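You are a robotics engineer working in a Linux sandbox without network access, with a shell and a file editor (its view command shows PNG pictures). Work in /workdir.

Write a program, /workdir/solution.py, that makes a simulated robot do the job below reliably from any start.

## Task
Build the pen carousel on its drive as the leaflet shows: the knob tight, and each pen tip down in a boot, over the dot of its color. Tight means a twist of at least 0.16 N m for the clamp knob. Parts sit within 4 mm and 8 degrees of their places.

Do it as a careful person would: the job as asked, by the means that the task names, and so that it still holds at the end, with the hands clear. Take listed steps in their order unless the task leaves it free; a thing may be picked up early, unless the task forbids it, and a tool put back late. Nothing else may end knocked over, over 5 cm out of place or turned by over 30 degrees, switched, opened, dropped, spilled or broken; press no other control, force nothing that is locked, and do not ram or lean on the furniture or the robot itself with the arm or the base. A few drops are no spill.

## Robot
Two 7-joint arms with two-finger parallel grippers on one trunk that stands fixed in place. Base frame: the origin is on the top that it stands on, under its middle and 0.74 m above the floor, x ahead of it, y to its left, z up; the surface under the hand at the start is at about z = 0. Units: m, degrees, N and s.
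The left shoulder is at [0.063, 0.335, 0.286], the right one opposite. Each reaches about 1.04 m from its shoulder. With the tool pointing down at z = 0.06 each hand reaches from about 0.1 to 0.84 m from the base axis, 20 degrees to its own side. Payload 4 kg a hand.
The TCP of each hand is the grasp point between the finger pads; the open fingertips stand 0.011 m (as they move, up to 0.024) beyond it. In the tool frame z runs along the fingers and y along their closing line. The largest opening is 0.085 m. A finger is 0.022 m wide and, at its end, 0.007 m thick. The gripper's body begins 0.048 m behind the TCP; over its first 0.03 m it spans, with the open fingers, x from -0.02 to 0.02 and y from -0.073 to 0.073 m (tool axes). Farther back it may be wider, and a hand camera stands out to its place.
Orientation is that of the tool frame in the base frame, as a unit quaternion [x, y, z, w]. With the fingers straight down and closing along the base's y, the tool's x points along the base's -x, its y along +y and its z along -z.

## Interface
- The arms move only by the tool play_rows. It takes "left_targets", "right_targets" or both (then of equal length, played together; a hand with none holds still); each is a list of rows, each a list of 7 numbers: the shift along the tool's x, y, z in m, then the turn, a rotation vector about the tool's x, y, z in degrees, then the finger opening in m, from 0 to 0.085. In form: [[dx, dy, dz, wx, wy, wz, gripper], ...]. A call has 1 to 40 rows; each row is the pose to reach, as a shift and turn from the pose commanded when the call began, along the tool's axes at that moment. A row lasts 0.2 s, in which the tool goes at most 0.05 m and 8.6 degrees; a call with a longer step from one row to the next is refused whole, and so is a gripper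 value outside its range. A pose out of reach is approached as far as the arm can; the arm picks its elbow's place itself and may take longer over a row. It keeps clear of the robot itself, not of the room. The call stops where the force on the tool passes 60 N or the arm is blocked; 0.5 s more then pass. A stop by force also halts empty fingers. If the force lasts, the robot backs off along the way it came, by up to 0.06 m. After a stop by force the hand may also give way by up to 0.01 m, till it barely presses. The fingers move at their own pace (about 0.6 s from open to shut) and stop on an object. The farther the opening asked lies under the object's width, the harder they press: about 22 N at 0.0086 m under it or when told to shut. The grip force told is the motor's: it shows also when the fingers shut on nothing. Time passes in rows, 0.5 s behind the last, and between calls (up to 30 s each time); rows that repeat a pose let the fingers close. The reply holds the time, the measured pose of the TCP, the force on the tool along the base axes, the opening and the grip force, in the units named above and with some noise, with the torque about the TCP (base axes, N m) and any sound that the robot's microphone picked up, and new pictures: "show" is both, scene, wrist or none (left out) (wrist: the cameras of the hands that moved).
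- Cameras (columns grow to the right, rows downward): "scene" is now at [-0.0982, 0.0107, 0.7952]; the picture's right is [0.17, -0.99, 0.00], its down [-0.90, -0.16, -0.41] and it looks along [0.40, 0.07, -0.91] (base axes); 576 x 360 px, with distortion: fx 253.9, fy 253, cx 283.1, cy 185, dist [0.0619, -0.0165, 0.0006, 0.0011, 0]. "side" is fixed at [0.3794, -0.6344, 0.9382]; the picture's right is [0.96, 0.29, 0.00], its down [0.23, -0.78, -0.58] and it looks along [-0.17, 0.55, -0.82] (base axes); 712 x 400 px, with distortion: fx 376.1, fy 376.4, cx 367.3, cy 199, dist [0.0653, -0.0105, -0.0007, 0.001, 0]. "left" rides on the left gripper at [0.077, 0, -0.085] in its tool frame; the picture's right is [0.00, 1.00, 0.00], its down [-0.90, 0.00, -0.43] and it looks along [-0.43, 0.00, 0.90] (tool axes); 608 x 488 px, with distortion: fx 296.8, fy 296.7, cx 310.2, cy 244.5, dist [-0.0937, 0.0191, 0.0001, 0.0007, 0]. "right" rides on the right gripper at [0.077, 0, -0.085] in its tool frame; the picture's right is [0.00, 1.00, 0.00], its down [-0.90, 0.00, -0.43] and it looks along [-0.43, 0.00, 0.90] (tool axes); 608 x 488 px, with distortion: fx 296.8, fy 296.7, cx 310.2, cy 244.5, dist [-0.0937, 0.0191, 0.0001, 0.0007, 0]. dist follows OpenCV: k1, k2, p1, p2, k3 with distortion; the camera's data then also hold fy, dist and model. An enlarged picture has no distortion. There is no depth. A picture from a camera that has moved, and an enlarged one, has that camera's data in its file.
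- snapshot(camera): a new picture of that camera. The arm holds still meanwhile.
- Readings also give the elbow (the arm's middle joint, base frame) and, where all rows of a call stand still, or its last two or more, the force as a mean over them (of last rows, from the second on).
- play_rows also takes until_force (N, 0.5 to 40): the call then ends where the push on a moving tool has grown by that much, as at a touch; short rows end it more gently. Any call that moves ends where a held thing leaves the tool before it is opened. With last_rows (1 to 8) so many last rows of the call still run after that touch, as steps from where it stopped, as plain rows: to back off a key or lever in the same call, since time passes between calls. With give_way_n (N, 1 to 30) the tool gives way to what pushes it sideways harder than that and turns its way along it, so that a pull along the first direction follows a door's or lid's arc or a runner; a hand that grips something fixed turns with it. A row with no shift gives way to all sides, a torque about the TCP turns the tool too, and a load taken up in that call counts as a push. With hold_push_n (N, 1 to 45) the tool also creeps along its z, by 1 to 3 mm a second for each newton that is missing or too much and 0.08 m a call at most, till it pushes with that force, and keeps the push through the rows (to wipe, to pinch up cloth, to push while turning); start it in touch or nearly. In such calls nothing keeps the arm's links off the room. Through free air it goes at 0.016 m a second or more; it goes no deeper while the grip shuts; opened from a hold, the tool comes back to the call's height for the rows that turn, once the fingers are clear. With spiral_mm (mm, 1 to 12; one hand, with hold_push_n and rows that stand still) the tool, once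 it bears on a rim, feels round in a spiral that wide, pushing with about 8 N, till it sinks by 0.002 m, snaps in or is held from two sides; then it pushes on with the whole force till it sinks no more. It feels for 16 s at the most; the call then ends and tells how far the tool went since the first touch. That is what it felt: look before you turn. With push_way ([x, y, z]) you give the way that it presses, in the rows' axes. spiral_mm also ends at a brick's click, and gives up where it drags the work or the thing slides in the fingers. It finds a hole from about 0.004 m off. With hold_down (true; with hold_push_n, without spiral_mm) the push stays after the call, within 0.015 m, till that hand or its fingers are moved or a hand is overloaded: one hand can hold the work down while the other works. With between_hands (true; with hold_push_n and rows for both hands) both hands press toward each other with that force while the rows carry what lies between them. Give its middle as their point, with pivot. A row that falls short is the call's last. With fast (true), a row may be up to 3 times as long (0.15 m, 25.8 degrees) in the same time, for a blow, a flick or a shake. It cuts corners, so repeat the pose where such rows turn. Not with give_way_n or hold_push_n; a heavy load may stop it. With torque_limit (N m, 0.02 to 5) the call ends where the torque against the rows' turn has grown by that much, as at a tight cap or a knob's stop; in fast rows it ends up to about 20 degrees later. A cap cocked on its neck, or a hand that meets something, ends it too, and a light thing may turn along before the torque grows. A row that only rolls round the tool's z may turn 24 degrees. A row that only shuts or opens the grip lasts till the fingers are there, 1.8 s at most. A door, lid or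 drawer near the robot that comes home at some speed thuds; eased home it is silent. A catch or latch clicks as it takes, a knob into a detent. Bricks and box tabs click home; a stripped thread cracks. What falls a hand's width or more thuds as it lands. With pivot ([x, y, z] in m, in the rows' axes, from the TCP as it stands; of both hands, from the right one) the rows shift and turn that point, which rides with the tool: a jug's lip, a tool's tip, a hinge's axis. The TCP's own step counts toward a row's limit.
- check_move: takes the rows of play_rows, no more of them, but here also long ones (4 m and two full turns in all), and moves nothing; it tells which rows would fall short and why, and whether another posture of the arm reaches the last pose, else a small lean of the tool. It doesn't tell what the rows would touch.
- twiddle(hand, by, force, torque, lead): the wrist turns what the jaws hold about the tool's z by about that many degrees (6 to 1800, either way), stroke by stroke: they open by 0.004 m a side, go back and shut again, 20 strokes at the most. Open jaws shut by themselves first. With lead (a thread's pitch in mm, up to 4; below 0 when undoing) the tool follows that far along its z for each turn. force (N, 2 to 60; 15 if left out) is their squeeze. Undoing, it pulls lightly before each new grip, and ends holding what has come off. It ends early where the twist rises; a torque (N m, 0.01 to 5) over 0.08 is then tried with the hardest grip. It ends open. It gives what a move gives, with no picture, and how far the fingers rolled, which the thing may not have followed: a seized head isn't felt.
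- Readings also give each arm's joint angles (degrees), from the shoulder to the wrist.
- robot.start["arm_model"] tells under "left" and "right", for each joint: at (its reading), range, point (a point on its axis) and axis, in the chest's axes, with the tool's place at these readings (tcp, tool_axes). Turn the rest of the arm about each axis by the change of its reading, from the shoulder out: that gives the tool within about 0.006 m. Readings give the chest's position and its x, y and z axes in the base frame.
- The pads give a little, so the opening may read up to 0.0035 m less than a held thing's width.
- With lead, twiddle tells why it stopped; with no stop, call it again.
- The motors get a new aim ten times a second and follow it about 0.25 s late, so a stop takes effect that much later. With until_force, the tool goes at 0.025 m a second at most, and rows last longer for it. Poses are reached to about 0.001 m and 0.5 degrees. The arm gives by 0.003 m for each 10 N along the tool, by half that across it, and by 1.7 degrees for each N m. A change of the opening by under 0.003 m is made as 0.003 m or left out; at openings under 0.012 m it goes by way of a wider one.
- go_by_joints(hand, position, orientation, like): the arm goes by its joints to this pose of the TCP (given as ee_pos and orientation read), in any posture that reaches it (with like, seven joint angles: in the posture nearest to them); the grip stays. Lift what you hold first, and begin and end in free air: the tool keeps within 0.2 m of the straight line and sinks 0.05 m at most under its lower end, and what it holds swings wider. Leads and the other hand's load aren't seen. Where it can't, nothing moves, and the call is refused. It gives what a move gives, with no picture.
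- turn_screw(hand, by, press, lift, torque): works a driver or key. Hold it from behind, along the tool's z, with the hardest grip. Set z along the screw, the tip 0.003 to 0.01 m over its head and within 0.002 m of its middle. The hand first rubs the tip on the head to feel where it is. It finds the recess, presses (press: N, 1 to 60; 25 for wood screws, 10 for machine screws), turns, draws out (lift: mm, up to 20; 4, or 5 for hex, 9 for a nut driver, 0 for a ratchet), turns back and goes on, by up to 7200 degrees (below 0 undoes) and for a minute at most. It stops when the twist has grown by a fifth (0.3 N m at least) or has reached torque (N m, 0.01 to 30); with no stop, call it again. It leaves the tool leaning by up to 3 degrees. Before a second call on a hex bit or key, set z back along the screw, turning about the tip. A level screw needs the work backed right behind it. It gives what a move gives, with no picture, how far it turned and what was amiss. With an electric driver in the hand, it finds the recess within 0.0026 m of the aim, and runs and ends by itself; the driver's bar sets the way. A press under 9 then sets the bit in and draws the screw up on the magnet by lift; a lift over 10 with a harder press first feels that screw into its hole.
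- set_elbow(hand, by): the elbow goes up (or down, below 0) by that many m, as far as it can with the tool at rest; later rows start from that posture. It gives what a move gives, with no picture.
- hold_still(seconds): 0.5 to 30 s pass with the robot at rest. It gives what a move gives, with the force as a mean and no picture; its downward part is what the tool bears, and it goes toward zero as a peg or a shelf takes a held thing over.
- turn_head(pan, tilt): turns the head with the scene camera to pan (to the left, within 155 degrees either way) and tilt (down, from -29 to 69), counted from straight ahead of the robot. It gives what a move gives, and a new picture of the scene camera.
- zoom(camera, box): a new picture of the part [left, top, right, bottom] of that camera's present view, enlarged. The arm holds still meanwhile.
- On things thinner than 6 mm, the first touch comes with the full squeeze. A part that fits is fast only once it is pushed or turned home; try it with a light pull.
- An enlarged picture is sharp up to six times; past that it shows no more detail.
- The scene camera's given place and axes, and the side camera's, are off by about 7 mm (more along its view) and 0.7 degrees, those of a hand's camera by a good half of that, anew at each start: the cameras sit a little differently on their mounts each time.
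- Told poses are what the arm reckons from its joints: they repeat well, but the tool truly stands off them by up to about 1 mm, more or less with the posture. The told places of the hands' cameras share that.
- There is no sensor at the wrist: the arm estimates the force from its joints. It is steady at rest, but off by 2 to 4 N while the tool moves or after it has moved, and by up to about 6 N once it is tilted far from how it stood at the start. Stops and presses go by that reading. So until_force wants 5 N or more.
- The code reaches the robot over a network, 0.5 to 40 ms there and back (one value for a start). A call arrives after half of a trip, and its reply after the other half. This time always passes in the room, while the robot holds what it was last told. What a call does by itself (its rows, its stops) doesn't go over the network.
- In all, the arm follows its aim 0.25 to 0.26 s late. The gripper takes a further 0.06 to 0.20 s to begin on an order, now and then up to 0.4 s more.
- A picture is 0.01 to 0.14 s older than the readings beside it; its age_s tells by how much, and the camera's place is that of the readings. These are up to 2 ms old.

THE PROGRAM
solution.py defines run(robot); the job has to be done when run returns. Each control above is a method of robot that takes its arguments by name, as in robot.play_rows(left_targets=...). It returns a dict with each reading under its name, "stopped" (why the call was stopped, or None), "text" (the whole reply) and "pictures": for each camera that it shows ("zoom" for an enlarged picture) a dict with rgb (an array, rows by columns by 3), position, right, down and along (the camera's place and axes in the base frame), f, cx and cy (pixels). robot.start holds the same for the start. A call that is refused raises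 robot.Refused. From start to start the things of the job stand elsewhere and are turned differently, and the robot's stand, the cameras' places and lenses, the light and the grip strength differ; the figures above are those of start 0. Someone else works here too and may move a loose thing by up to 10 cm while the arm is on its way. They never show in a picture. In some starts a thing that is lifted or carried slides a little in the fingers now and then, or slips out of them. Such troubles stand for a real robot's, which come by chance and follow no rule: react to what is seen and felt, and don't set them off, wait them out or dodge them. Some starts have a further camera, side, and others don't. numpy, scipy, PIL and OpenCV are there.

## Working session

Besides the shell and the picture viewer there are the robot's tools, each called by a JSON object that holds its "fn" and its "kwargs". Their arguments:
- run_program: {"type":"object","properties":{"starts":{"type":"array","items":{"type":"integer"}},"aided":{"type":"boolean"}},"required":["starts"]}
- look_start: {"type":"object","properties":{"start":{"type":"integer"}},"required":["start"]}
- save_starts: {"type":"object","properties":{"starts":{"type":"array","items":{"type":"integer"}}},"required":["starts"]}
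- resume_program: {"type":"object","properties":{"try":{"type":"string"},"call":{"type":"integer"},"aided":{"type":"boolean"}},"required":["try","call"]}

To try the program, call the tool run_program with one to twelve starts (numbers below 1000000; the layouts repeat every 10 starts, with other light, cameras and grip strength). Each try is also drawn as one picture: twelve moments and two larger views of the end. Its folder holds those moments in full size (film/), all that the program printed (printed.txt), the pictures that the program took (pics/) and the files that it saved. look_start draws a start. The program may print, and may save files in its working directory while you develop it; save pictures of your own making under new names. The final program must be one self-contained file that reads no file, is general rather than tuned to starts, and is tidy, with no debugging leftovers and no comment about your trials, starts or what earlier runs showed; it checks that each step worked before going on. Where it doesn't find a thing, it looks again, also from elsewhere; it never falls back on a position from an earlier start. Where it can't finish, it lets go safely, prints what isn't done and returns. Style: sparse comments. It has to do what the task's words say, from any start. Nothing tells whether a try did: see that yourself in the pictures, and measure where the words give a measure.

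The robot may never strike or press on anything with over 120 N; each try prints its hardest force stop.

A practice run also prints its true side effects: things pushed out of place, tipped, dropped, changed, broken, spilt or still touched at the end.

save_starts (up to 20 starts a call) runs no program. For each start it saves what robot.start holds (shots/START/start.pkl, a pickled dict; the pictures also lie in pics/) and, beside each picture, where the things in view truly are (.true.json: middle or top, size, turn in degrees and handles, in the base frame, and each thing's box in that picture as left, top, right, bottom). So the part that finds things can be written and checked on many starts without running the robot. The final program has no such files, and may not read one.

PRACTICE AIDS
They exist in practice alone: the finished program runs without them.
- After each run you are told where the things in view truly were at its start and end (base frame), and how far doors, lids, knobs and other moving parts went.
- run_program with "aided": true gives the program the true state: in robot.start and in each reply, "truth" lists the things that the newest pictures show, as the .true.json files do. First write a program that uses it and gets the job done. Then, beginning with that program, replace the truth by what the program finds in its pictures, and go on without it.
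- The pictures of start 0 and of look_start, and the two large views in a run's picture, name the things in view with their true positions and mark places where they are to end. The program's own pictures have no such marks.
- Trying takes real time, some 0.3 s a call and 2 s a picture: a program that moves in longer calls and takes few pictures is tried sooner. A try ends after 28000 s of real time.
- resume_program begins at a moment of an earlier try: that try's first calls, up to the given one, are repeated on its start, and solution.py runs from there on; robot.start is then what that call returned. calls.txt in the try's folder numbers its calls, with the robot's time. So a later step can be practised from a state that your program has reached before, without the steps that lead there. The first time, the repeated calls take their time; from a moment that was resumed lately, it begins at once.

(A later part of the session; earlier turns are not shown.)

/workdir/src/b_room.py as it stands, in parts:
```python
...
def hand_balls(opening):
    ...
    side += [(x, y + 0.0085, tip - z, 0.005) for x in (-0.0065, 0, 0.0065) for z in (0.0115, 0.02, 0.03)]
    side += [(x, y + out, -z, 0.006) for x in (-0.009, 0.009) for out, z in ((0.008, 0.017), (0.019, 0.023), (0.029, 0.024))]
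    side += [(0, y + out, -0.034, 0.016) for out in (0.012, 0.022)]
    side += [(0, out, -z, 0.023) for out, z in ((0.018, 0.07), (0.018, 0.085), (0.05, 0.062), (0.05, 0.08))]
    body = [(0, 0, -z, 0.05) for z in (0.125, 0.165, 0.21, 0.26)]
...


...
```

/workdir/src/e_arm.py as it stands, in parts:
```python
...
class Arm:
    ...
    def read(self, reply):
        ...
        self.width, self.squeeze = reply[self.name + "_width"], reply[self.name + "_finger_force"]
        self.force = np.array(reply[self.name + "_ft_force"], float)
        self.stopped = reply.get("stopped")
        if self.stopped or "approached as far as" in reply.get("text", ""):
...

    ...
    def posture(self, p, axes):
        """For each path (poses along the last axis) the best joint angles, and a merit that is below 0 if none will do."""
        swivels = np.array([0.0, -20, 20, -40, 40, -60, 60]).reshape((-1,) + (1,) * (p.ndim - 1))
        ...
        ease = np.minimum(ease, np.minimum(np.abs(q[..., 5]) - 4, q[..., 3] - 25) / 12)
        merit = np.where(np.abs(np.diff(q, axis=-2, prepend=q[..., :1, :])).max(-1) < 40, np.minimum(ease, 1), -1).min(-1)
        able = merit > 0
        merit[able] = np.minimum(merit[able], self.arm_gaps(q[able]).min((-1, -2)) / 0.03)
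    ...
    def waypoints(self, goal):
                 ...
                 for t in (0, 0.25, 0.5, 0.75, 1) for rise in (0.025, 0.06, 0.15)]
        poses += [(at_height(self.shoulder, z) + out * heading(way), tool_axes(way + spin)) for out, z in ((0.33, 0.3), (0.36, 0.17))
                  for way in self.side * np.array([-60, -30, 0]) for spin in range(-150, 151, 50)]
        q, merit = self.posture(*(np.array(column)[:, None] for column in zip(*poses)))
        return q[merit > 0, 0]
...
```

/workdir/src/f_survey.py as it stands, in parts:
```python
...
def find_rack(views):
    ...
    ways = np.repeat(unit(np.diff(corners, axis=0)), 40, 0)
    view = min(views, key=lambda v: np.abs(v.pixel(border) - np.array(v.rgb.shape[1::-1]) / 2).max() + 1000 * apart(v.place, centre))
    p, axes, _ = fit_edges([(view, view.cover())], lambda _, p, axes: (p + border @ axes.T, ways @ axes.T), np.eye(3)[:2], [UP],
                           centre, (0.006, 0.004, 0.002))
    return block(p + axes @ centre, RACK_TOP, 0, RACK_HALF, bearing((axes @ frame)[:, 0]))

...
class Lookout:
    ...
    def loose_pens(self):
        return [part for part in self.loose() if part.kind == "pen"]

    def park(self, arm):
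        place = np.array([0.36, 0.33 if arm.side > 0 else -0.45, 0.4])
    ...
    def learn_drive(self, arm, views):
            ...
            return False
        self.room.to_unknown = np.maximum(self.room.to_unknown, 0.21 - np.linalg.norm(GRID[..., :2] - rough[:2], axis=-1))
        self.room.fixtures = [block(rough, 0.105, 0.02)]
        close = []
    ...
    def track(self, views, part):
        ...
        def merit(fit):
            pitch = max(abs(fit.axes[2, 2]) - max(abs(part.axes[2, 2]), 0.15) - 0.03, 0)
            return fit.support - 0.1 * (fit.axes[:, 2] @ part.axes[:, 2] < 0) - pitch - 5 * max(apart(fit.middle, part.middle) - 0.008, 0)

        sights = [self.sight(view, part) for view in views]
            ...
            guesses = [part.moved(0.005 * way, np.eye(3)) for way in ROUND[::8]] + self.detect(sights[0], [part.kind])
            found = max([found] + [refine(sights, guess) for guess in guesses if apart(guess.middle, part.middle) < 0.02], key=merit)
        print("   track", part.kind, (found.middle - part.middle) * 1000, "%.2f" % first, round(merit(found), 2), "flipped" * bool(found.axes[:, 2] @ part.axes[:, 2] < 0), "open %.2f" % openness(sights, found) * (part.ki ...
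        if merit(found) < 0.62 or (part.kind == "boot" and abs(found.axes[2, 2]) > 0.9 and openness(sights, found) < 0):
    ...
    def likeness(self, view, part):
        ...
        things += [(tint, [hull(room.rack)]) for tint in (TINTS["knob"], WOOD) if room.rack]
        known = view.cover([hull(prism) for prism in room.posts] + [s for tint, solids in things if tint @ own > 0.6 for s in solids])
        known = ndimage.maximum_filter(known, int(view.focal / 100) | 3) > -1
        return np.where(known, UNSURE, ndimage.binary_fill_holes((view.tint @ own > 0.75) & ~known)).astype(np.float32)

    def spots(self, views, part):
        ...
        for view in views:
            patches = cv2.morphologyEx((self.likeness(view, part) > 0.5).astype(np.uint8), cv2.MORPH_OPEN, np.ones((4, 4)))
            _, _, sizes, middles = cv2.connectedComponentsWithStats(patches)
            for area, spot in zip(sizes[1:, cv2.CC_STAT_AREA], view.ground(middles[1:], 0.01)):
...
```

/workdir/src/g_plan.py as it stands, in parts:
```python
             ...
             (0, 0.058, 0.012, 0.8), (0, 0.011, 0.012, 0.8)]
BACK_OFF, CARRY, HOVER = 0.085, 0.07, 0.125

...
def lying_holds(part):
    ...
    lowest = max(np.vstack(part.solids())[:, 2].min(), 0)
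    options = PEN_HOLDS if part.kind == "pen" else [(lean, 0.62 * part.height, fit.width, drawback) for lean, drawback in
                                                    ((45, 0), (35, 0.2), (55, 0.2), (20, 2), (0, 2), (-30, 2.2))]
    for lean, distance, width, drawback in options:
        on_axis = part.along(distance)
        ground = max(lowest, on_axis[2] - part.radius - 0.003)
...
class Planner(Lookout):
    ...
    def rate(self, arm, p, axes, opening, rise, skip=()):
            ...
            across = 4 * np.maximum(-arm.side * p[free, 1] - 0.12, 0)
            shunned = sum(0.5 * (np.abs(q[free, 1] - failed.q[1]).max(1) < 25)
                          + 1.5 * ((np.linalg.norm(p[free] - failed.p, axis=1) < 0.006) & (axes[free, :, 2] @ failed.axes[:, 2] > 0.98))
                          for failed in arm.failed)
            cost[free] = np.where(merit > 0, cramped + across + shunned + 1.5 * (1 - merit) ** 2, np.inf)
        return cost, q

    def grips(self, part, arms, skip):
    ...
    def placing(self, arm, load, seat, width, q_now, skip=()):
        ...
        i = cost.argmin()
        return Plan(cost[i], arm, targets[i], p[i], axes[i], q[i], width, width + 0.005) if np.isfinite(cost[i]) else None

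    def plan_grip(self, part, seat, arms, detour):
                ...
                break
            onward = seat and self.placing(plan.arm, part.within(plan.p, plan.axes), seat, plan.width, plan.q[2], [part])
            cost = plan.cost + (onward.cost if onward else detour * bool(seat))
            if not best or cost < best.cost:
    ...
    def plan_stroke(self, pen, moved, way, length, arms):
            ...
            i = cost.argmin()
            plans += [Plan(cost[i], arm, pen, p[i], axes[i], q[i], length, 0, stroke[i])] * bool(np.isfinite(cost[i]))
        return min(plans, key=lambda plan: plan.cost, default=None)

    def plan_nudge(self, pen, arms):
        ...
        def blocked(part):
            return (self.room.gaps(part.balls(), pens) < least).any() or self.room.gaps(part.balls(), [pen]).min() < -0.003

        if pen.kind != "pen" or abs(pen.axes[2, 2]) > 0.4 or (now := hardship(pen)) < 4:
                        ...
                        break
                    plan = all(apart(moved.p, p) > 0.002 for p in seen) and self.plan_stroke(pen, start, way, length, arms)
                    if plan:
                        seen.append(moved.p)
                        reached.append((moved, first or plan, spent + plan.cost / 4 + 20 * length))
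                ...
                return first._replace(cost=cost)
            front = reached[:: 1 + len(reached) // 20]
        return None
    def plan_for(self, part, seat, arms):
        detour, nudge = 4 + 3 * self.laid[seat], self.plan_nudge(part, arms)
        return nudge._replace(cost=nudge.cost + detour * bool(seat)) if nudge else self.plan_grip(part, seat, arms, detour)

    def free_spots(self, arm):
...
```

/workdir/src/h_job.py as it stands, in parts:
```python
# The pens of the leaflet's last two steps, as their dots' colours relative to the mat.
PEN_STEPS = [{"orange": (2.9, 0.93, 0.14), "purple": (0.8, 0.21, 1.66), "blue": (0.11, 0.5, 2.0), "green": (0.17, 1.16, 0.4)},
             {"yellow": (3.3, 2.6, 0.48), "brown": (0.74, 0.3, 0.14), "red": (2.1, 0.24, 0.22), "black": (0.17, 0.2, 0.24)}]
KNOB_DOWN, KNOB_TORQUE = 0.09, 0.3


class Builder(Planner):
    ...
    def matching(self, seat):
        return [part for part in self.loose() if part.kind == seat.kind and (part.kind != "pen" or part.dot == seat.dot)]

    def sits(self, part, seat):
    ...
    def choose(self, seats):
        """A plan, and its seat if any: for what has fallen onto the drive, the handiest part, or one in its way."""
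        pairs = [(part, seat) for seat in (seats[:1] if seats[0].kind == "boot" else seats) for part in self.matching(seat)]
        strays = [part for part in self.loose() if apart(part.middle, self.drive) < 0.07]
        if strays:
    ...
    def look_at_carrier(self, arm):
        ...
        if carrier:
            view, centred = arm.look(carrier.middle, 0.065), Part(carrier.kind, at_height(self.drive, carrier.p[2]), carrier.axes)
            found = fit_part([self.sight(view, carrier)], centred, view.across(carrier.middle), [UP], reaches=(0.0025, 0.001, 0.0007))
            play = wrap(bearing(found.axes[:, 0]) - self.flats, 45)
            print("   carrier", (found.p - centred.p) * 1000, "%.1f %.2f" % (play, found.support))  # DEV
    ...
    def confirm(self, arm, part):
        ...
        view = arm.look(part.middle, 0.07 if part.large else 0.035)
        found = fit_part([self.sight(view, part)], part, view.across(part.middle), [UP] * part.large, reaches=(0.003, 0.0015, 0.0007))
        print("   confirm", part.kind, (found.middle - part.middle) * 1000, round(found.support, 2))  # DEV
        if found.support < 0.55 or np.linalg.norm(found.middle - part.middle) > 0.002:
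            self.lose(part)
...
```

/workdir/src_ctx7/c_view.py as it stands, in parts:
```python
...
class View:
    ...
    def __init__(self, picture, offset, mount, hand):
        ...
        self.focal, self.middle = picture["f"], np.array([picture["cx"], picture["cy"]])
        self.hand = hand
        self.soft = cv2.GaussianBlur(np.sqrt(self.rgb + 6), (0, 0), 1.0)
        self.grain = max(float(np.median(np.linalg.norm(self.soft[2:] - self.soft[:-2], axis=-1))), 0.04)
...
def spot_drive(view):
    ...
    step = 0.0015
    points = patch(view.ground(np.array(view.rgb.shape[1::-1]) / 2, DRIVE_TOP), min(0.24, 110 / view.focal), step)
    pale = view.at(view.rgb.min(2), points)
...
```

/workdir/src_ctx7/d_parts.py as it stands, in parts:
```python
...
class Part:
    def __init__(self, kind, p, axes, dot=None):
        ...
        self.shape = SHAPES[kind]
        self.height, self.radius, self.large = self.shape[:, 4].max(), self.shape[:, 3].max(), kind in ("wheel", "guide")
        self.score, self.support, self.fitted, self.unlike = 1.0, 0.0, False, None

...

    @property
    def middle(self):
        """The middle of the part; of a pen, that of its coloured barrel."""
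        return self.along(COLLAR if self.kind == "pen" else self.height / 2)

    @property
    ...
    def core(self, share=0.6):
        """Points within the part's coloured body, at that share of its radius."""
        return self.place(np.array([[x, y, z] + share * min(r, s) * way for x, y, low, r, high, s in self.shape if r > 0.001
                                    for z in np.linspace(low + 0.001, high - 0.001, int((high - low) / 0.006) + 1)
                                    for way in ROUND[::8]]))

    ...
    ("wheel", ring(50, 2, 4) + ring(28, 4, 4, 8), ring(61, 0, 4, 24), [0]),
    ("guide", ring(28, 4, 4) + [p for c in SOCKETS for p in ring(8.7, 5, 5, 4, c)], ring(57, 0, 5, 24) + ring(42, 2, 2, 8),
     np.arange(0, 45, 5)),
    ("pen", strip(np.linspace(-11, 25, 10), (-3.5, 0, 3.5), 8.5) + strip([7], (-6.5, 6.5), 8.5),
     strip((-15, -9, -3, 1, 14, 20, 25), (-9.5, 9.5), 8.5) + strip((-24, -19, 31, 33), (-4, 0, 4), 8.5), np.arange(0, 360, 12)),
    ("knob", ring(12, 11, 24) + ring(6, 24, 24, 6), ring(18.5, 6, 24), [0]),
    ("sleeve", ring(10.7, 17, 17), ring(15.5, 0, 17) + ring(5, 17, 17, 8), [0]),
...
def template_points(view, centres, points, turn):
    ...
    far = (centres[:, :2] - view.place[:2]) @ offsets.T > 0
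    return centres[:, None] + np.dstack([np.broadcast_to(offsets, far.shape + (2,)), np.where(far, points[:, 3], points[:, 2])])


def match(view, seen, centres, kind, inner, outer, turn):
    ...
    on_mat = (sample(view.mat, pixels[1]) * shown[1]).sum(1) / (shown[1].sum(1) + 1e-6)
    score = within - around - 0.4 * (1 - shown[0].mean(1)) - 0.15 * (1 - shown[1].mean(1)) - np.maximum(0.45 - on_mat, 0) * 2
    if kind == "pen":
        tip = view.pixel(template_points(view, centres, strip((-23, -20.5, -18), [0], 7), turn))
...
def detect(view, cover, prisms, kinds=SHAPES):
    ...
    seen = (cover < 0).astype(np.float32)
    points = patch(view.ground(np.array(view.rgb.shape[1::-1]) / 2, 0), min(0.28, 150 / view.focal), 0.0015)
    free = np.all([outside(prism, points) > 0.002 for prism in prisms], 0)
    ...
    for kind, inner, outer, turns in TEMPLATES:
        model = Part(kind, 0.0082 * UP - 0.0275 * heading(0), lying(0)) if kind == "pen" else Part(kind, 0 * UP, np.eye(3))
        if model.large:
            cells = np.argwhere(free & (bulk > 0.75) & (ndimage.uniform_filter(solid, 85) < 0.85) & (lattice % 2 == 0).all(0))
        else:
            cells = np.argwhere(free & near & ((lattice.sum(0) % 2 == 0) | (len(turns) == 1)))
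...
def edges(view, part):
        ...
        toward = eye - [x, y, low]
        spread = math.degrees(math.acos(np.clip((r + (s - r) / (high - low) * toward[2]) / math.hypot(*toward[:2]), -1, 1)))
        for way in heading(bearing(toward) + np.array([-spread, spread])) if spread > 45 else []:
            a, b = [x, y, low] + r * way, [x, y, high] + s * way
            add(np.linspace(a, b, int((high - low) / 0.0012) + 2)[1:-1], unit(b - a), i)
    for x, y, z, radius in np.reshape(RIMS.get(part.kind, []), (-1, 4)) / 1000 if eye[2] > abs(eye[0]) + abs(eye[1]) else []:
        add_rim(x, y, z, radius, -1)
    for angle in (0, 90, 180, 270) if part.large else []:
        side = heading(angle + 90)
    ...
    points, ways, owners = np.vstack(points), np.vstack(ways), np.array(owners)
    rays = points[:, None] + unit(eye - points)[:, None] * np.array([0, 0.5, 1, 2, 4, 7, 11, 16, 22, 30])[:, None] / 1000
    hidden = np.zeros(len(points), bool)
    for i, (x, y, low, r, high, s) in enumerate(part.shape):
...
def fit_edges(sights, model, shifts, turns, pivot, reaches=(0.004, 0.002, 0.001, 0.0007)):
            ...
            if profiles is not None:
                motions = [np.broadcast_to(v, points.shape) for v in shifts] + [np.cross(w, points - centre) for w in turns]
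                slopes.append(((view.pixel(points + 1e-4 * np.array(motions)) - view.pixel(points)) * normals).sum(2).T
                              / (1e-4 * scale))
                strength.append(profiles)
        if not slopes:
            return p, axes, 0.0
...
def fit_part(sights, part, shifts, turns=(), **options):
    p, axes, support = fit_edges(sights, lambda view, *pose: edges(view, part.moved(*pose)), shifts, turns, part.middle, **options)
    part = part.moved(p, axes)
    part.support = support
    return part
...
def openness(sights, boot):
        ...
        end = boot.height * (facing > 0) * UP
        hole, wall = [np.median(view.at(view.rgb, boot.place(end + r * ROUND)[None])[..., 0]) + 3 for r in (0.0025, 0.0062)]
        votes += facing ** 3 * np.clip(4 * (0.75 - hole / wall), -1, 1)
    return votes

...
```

```bash
cd /workdir && cp -r src src_pre_tidy && python - <<'E'
def sub(f,a,b,n=1):
    s=open('src/'+f).read(); assert s.count(a)==n,(f,a,s.count(a)); open('src/'+f,'w').write(s.replace(a,b))
sub('b_room.py','''    side += [(x, y + out, -z, 0.006) for x in (-0.009, 0.009) for out, z in ((0.008, 0.017), (0.019, 0.023), (0.029, 0.024))]
''','''    side += [(x, y + out, -z, 0.006) for x in (-0.009, 0.009)
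             for out, z in ((0.008, 0.017), (0.019, 0.023), (0.029, 0.024))]
''')
f='d_parts.py'
sub(f,'''        self.height, self.radius, self.large = self.shape[:, 4].max(), self.shape[:, 3].max(), kind in ("wheel", "guide")
''','''        self.height, self.radius = self.shape[:, 4].max(), self.shape[:, 3].max()
        self.large = kind in ("wheel", "guide")
''')
sub(f,'''        return self.place(np.array([[x, y, z] + share * min(r, s) * way for x, y, low, r, high, s in self.shape if r > 0.001
''','''        return self.place(np.array([[x, y, z] + share * min(r, s) * way
                                    for x, y, low, r, high, s in self.shape if r > 0.001
''')
sub(f,'''ring(8.7, 5, 5, 4, c)], ring(57, 0, 5, 24) + ring(42, 2, 2, 8),
     np.arange(0, 45, 5)),''','''ring(8.7, 5, 5, 4, c)],
     ring(57, 0, 5, 24) + ring(42, 2, 2, 8), np.arange(0, 45, 5)),''')
sub(f,'''(-4, 0, 4), 8.5), np.arange(0, 360, 12)),''','''(-4, 0, 4), 8.5),
     np.arange(0, 360, 12)),''')
sub(f,'''    return centres[:, None] + np.dstack([np.broadcast_to(offsets, far.shape + (2,)), np.where(far, points[:, 3], points[:, 2])])
''','''    heights = np.where(far, points[:, 3], points[:, 2])
    return centres[:, None] + np.dstack([np.broadcast_to(offsets, far.shape + (2,)), heights])
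''')
sub(f,'''    score = within - around - 0.4 * (1 - shown[0].mean(1)) - 0.15 * (1 - shown[1].mean(1)) - np.maximum(0.45 - on_mat, 0) * 2
''','''    hidden = 0.4 * (1 - shown[0].mean(1)) + 0.15 * (1 - shown[1].mean(1))
    score = within - around - hidden - 2 * np.maximum(0.45 - on_mat, 0)
''')
sub(f,'''        model = Part(kind, 0.0082 * UP - 0.0275 * heading(0), lying(0)) if kind == "pen" else Part(kind, 0 * UP, np.eye(3))
        if model.large:
            cells = np.argwhere(free & (bulk > 0.75) & (ndimage.uniform_filter(solid, 85) < 0.85) & (lattice % 2 == 0).all(0))
''','''        model = Part(kind, [-0.0275, 0, 0.0082], lying(0)) if kind == "pen" else Part(kind, np.zeros(3), np.eye(3))
        if model.large:
            wide = (bulk > 0.75) & (ndimage.uniform_filter(solid, 85) < 0.85)
            cells = np.argwhere(free & wide & (lattice % 2 == 0).all(0))
''')
sub(f,'''        spread = math.degrees(math.acos(np.clip((r + (s - r) / (high - low) * toward[2]) / math.hypot(*toward[:2]), -1, 1)))
''','''        level_with_eye = r + (s - r) / (high - low) * toward[2]
        spread = math.degrees(math.acos(np.clip(level_with_eye / math.hypot(*toward[:2]), -1, 1)))
''')
sub(f,'''    for x, y, z, radius in np.reshape(RIMS.get(part.kind, []), (-1, 4)) / 1000 if eye[2] > abs(eye[0]) + abs(eye[1]) else []:
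        add_rim(x, y, z, radius, -1)
''','''    if eye[2] > abs(eye[0]) + abs(eye[1]):
        for x, y, z, radius in np.reshape(RIMS.get(part.kind, []), (-1, 4)) / 1000:
            add_rim(x, y, z, radius, -1)
''')
sub(f,'''    rays = points[:, None] + unit(eye - points)[:, None] * np.array([0, 0.5, 1, 2, 4, 7, 11, 16, 22, 30])[:, None] / 1000
''','''    steps = np.array([0, 0.5, 1, 2, 4, 7, 11, 16, 22, 30]) / 1000
    rays = points[:, None] + unit(eye - points)[:, None] * steps[:, None]
''')
sub(f,'''                motions = [np.broadcast_to(v, points.shape) for v in shifts] + [np.cross(w, points - centre) for w in turns]
                slopes.append(((view.pixel(points + 1e-4 * np.array(motions)) - view.pixel(points)) * normals).sum(2).T
                              / (1e-4 * scale))
''','''                motions = [np.broadcast_to(v, points.shape) for v in shifts]
                motions += [np.cross(w, points - centre) for w in turns]
                moves = view.pixel(points + 1e-4 * np.array(motions)) - view.pixel(points)
                slopes.append((moves * normals).sum(2).T / (1e-4 * scale))
''')
sub(f,'''lambda view, *pose: edges(view, part.moved(*pose)), shifts, turns, part.middle, **options)
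''','''lambda view, *pose: edges(view, part.moved(*pose)), shifts, turns,
                                 part.middle, **options)
''')
sub(f,'''[..., 0]) + 3 for r in (0.0025, 0.0062)]
''','''[..., 0]) + 3
                      for r in (0.0025, 0.0062)]
''')
sub(f,'''        scores[np.ix_(frames[:, :, 2] @ frames[i, :, 2] > 0.92, np.linalg.norm(centres - centres[j], axis=1) < 2.5 * bulk)] = 0
''','''        near = np.linalg.norm(centres - centres[j], axis=1) < 2.5 * bulk
        scores[np.ix_(frames[:, :, 2] @ frames[i, :, 2] > 0.92, near)] = 0
''')
f='e_arm.py'
sub(f,'''and a merit that is below 0 if none will do."""''','''and their merit: below 0 if none will do."""''')
sub(f,'''        merit = np.where(np.abs(np.diff(q, axis=-2, prepend=q[..., :1, :])).max(-1) < 40, np.minimum(ease, 1), -1).min(-1)
''','''        smooth = np.abs(np.diff(q, axis=-2, prepend=q[..., :1, :])).max(-1) < 40
        merit = np.where(smooth, np.minimum(ease, 1), -1).min(-1)
''')
sub(f,'''tool_axes(way + spin)) for out, z in ((0.33, 0.3), (0.36, 0.17))
''','''tool_axes(way + spin))
                  for out, z in ((0.33, 0.3), (0.36, 0.17))
''')
f='f_survey.py'
sub(f,'''    view = min(views, key=lambda v: np.abs(v.pixel(border) - np.array(v.rgb.shape[1::-1]) / 2).max() + 1000 * apart(v.place, centre))
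    p, axes, _ = fit_edges([(view, view.cover())], lambda _, p, axes: (p + border @ axes.T, ways @ axes.T), np.eye(3)[:2], [UP],
                           centre, (0.006, 0.004, 0.002))
''','''    view = min(views, key=lambda v: np.abs(v.pixel(border) - v.size / 2).max() + 1000 * apart(v.place, centre))
    p, axes, _ = fit_edges([(view, view.cover())], lambda _, p, axes: (p + border @ axes.T, ways @ axes.T),
                           np.eye(3)[:2], [UP], centre, (0.006, 0.004, 0.002))
''')
sub('c_view.py','''        self.hand = hand
''','''        self.size, self.hand = np.array(self.rgb.shape[1::-1]), hand
''')
sub('c_view.py','view.ground(np.array(view.rgb.shape[1::-1]) / 2, DRIVE_TOP)','view.ground(view.size / 2, DRIVE_TOP)')
sub('d_parts.py','view.ground(np.array(view.rgb.shape[1::-1]) / 2, 0)','view.ground(view.size / 2, 0)')
sub(f,'''        self.room.to_unknown = np.maximum(self.room.to_unknown, 0.21 - np.linalg.norm(GRID[..., :2] - rough[:2], axis=-1))
''','''        from_drive = np.linalg.norm(GRID[..., :2] - rough[:2], axis=-1)
        self.room.to_unknown = np.maximum(self.room.to_unknown, 0.21 - from_drive)
''')
sub(f,'''            return fit.support - 0.1 * (fit.axes[:, 2] @ part.axes[:, 2] < 0) - pitch - 5 * max(apart(fit.middle, part.middle) - 0.008, 0)
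''','''            shift = max(apart(fit.middle, part.middle) - 0.008, 0)
            return fit.support - 0.1 * (fit.axes[:, 2] @ part.axes[:, 2] < 0) - pitch - 5 * shift
''')
sub(f,'''            found = max([found] + [refine(sights, guess) for guess in guesses if apart(guess.middle, part.middle) < 0.02], key=merit)
''','''            fits = [refine(sights, guess) for guess in guesses if apart(guess.middle, part.middle) < 0.02]
            found = max([found] + fits, key=merit)
''')
sub(f,'''        known = view.cover([hull(prism) for prism in room.posts] + [s for tint, solids in things if tint @ own > 0.6 for s in solids])
        known = ndimage.maximum_filter(known, int(view.focal / 100) | 3) > -1
''','''        alike = [s for tint, solids in things if tint @ own > 0.6 for s in solids]
        known = view.cover([hull(prism) for prism in room.posts] + alike)
        known = ndimage.maximum_filter(known, int(view.focal / 100) | 3) > -1
''')
sub(f,'''            patches = cv2.morphologyEx((self.likeness(view, part) > 0.5).astype(np.uint8), cv2.MORPH_OPEN, np.ones((4, 4)))
''','''            coloured = (self.likeness(view, part) > 0.5).astype(np.uint8)
            patches = cv2.morphologyEx(coloured, cv2.MORPH_OPEN, np.ones((4, 4)))
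''')
f='g_plan.py'
sub(f,'''    options = PEN_HOLDS if part.kind == "pen" else [(lean, 0.62 * part.height, fit.width, drawback) for lean, drawback in
                                                    ((45, 0), (35, 0.2), (55, 0.2), (20, 2), (0, 2), (-30, 2.2))]
    for lean, distance, width, drawback in options:
''','''    toppled = [(lean, 0.62 * part.height, fit.width, drawback) for lean, drawback in TOPPLED_HOLDS]
    for lean, distance, width, drawback in PEN_HOLDS if part.kind == "pen" else toppled:
''')
sub(f,'''BACK_OFF, CARRY''','''# Lean toward the top, and drawback, for any other part that lies on its side.
TOPPLED_HOLDS = [(45, 0), (35, 0.2), (55, 0.2), (20, 2), (0, 2), (-30, 2.2)]
BACK_OFF, CARRY''')
sub(f,'''            shunned = sum(0.5 * (np.abs(q[free, 1] - failed.q[1]).max(1) < 25)
                          + 1.5 * ((np.linalg.norm(p[free] - failed.p, axis=1) < 0.006) & (axes[free, :, 2] @ failed.axes[:, 2] > 0.98))
                          for failed in arm.failed)
            cost[free] = np.where(merit > 0, cramped + across + shunned + 1.5 * (1 - merit) ** 2, np.inf)
        return cost, q
''','''            cost[free] = np.where(merit > 0, cramped + across + 1.5 * (1 - merit) ** 2, np.inf)
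        for failed in arm.failed:
            same = (np.linalg.norm(p - failed.p, axis=1) < 0.006) & (axes[..., 2] @ failed.axes[:, 2] > 0.98)
            cost += 1.5 * same + 0.5 * (np.abs(q[:, 1] - failed.q[1]).max(1) < 25)
        return cost, q
''')
sub(f,'''        return Plan(cost[i], arm, targets[i], p[i], axes[i], q[i], width, width + 0.005) if np.isfinite(cost[i]) else None
''','''        plan = Plan(cost[i], arm, targets[i], p[i], axes[i], q[i], width, width + 0.005)
        return plan if np.isfinite(plan.cost) else None
''')
sub(f,'''            onward = seat and self.placing(plan.arm, part.within(plan.p, plan.axes), seat, plan.width, plan.q[2], [part])
''','''            load = part.within(plan.p, plan.axes)
            onward = seat and self.placing(plan.arm, load, seat, plan.width, plan.q[2], [part])
''')
sub(f,'''            return (self.room.gaps(part.balls(), pens) < least).any() or self.room.gaps(part.balls(), [pen]).min() < -0.003
''','''            balls = part.balls()
            return (self.room.gaps(balls, pens) < least).any() or self.room.gaps(balls, [pen]).min() < -0.003
''')
sub(f,'''                    plan = all(apart(moved.p, p) > 0.002 for p in seen) and self.plan_stroke(pen, start, way, length, arms)
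                    if plan:
''','''                    new = all(apart(moved.p, p) > 0.002 for p in seen)
                    if new and (plan := self.plan_stroke(pen, start, way, length, arms)):
''')
sub(f,'''        return nudge._replace(cost=nudge.cost + detour * bool(seat)) if nudge else self.plan_grip(part, seat, arms, detour)
''','''        if nudge:
            return nudge._replace(cost=nudge.cost + detour * bool(seat))
        return self.plan_grip(part, seat, arms, detour)
''')
sub(f,'''            plans += [Plan(cost[i], arm, pen, p[i], axes[i], q[i], length, 0, stroke[i])] * bool(np.isfinite(cost[i]))
''','''            if np.isfinite(cost[i]):
                plans.append(Plan(cost[i], arm, pen, p[i], axes[i], q[i], length, 0, stroke[i]))
''')
sub(f,'reached[:: 1 + len','reached[::1 + len')
f='h_job.py'
sub(f,'''PEN_STEPS = [{"orange": (2.9, 0.93, 0.14), "purple": (0.8, 0.21, 1.66), "blue": (0.11, 0.5, 2.0), "green": (0.17, 1.16, 0.4)},
             {"yellow": (3.3, 2.6, 0.48), "brown": (0.74, 0.3, 0.14), "red": (2.1, 0.24, 0.22), "black": (0.17, 0.2, 0.24)}]
''','''PEN_STEPS = [
    {"orange": (2.9, 0.93, 0.14), "purple": (0.8, 0.21, 1.66), "blue": (0.11, 0.5, 2.0), "green": (0.17, 1.16, 0.4)},
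    {"yellow": (3.3, 2.6, 0.48), "brown": (0.74, 0.3, 0.14), "red": (2.1, 0.24, 0.22), "black": (0.17, 0.2, 0.24)}]
''')
sub(f,'''        return [part for part in self.loose() if part.kind == seat.kind and (part.kind != "pen" or part.dot == seat.dot)]
''','''        return [part for part in self.loose()
                if part.kind == seat.kind and (part.kind != "pen" or part.dot == seat.dot)]
''')
sub(f,'''        pairs = [(part, seat) for seat in (seats[:1] if seats[0].kind == "boot" else seats) for part in self.matching(seat)]
''','''        seats = seats[:1] if seats[0].kind == "boot" else seats
        pairs = [(part, seat) for seat in seats for part in self.matching(seat)]
''')
sub(f,'''            view, centred = arm.look(carrier.middle, 0.065), Part(carrier.kind, at_height(self.drive, carrier.p[2]), carrier.axes)
            found = fit_part([self.sight(view, carrier)], centred, view.across(carrier.middle), [UP], reaches=(0.0025, 0.001, 0.0007))
''','''            view = arm.look(carrier.middle, 0.065)
            centred = Part(carrier.kind, at_height(self.drive, carrier.p[2]), carrier.axes)
            found = fit_part([self.sight(view, carrier)], centred, view.across(carrier.middle), [UP],
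                             reaches=(0.0025, 0.001, 0.0007))
''')
sub(f,'''[UP] * part.large, reaches=(0.003, 0.0015, 0.0007))
''','''[UP] * part.large,
                         reaches=(0.003, 0.0015, 0.0007))
''')
E
awk 'length>120 && !/# DEV$/ {print FILENAME":"FNR": "length}' src/*.py; ./final.sh && python - <<'E'
import ast,collections
src=open('/workdir/solution.py').read(); t=ast.parse(src)
loads=collections.Counter()
for n in ast.walk(t):
    if isinstance(n,ast.Name) and isinstance(n.ctx,ast.Load): loads[n.id]+=1
    if isinstance(n,ast.Attribute) and isinstance(n.ctx,ast.Load): loads[n.attr]+=1
defs=set()
for n in ast.walk(t):
    if isinstance(n,(ast.FunctionDef,ast.ClassDef)): defs.add(n.name)
    if isinstance(n,ast.Name) and isinstance(n.ctx,ast.Store): defs.add(n.id)
    if isinstance(n,ast.Attribute) and isinstance(n.ctx,ast.Store): defs.add(n.attr)
    if isinstance(n,(ast.Import,ast.ImportFrom)): defs|={(a.asname or a.name) for a in n.names}
print('unused',sorted(d for d in defs if not loads[d]))
for f in ast.walk(t):
    if isinstance(f,ast.FunctionDef):
        st={n.id for n in ast.walk(f) if isinstance(n,ast.Name) and isinstance(n.ctx,ast.Store)}|{a.arg for a in f.args.args}
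        ld={n.id for n in ast.walk(f) if isinstance(n,ast.Name) and isinstance(n.ctx,ast.Load)}
        u=st-ld-{'_','self'}
        if u: print(f.name,u)
E
```

```text
 1889 12043 96750 solution.py
unused ['_', 'force', 'run', 'upright']
```

```bash
cd /workdir && python - <<'E'
def sub(f,a,b,n=1):
    s=open('src/'+f).read(); assert s.count(a)==n,(f,a,s.count(a)); open('src/'+f,'w').write(s.replace(a,b))
sub('e_arm.py','''        self.force = np.array(reply[self.name + "_ft_force"], float)
''','')
sub('d_parts.py','''    @property
    def upright(self):
        return self.axes[2, 2] > 0.9

''','')
E
./mk.sh && timeout 500 python - <<'E'
import sys; sys.argv=['x']
from x7 import *
L,V,job=world('027_start90',90,Builder); P=job.room.parts
print({n:sum(p.kind==n for p in P) for n in SHAPES},job.room.rack, [(p.dot,p.middle.round(4)) for p in P if p.dot in (4,6)])
p=next(p for p in P if p.dot==6); print(job.track([V[0]],p) , len(job.spots(V,Part('pen',0*UP,np.eye(3),3))))
job.room.parts.remove(p); print(job.spots(V,p))
E
timeout 300 python x10.py 3 | tail -1
```

```text
cal right [ 0.3156  0.0264  0.0263 -0.0681] [ 0.0025 -0.0022  0.0013  0.0003  0.0073  0.0031] 39 0.1
cal left [ 0.3163  0.0256  0.0263 -0.0593] [ 0.0001 -0.     -0.0024 -0.0037 -0.0025  0.0038] 40 0.11
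{'wheel': 1, 'boot': 8, 'sleeve': 1, 'guide': 1, 'knob': 1, 'pen': 8} (np.float64(0.27503194384854157), np.float64(-0.21876788910056513), np.float64(89.96090915788267), 0.0897, 0.0422, 0, 0.034) [(6, array([ 0.2981, -0.0917,  0.0082])), (4, array([ 0.2962, -0.1077,  0.0082]))]
   track pen [0. 0. 0.] 0.00 0.0  
False 0
[array([ 0.2944, -0.0908,  0.01  ]), array([ 0.2978, -0.0925,  0.01  ]), array([ 0.2989, -0.0932,  0.01  ]), array([ 0.2945, -0.0902,  0.01  ]), array([ 0.2984, -0.0932,  0.01  ]), array([ 0.3001, -0.0942,  0.01  ])]
layout 3 calls 265 clock 529 cpu 59 carry s 84 z pct [0.11 0.13 0.16 0.18 0.22] s over .2: 3
```

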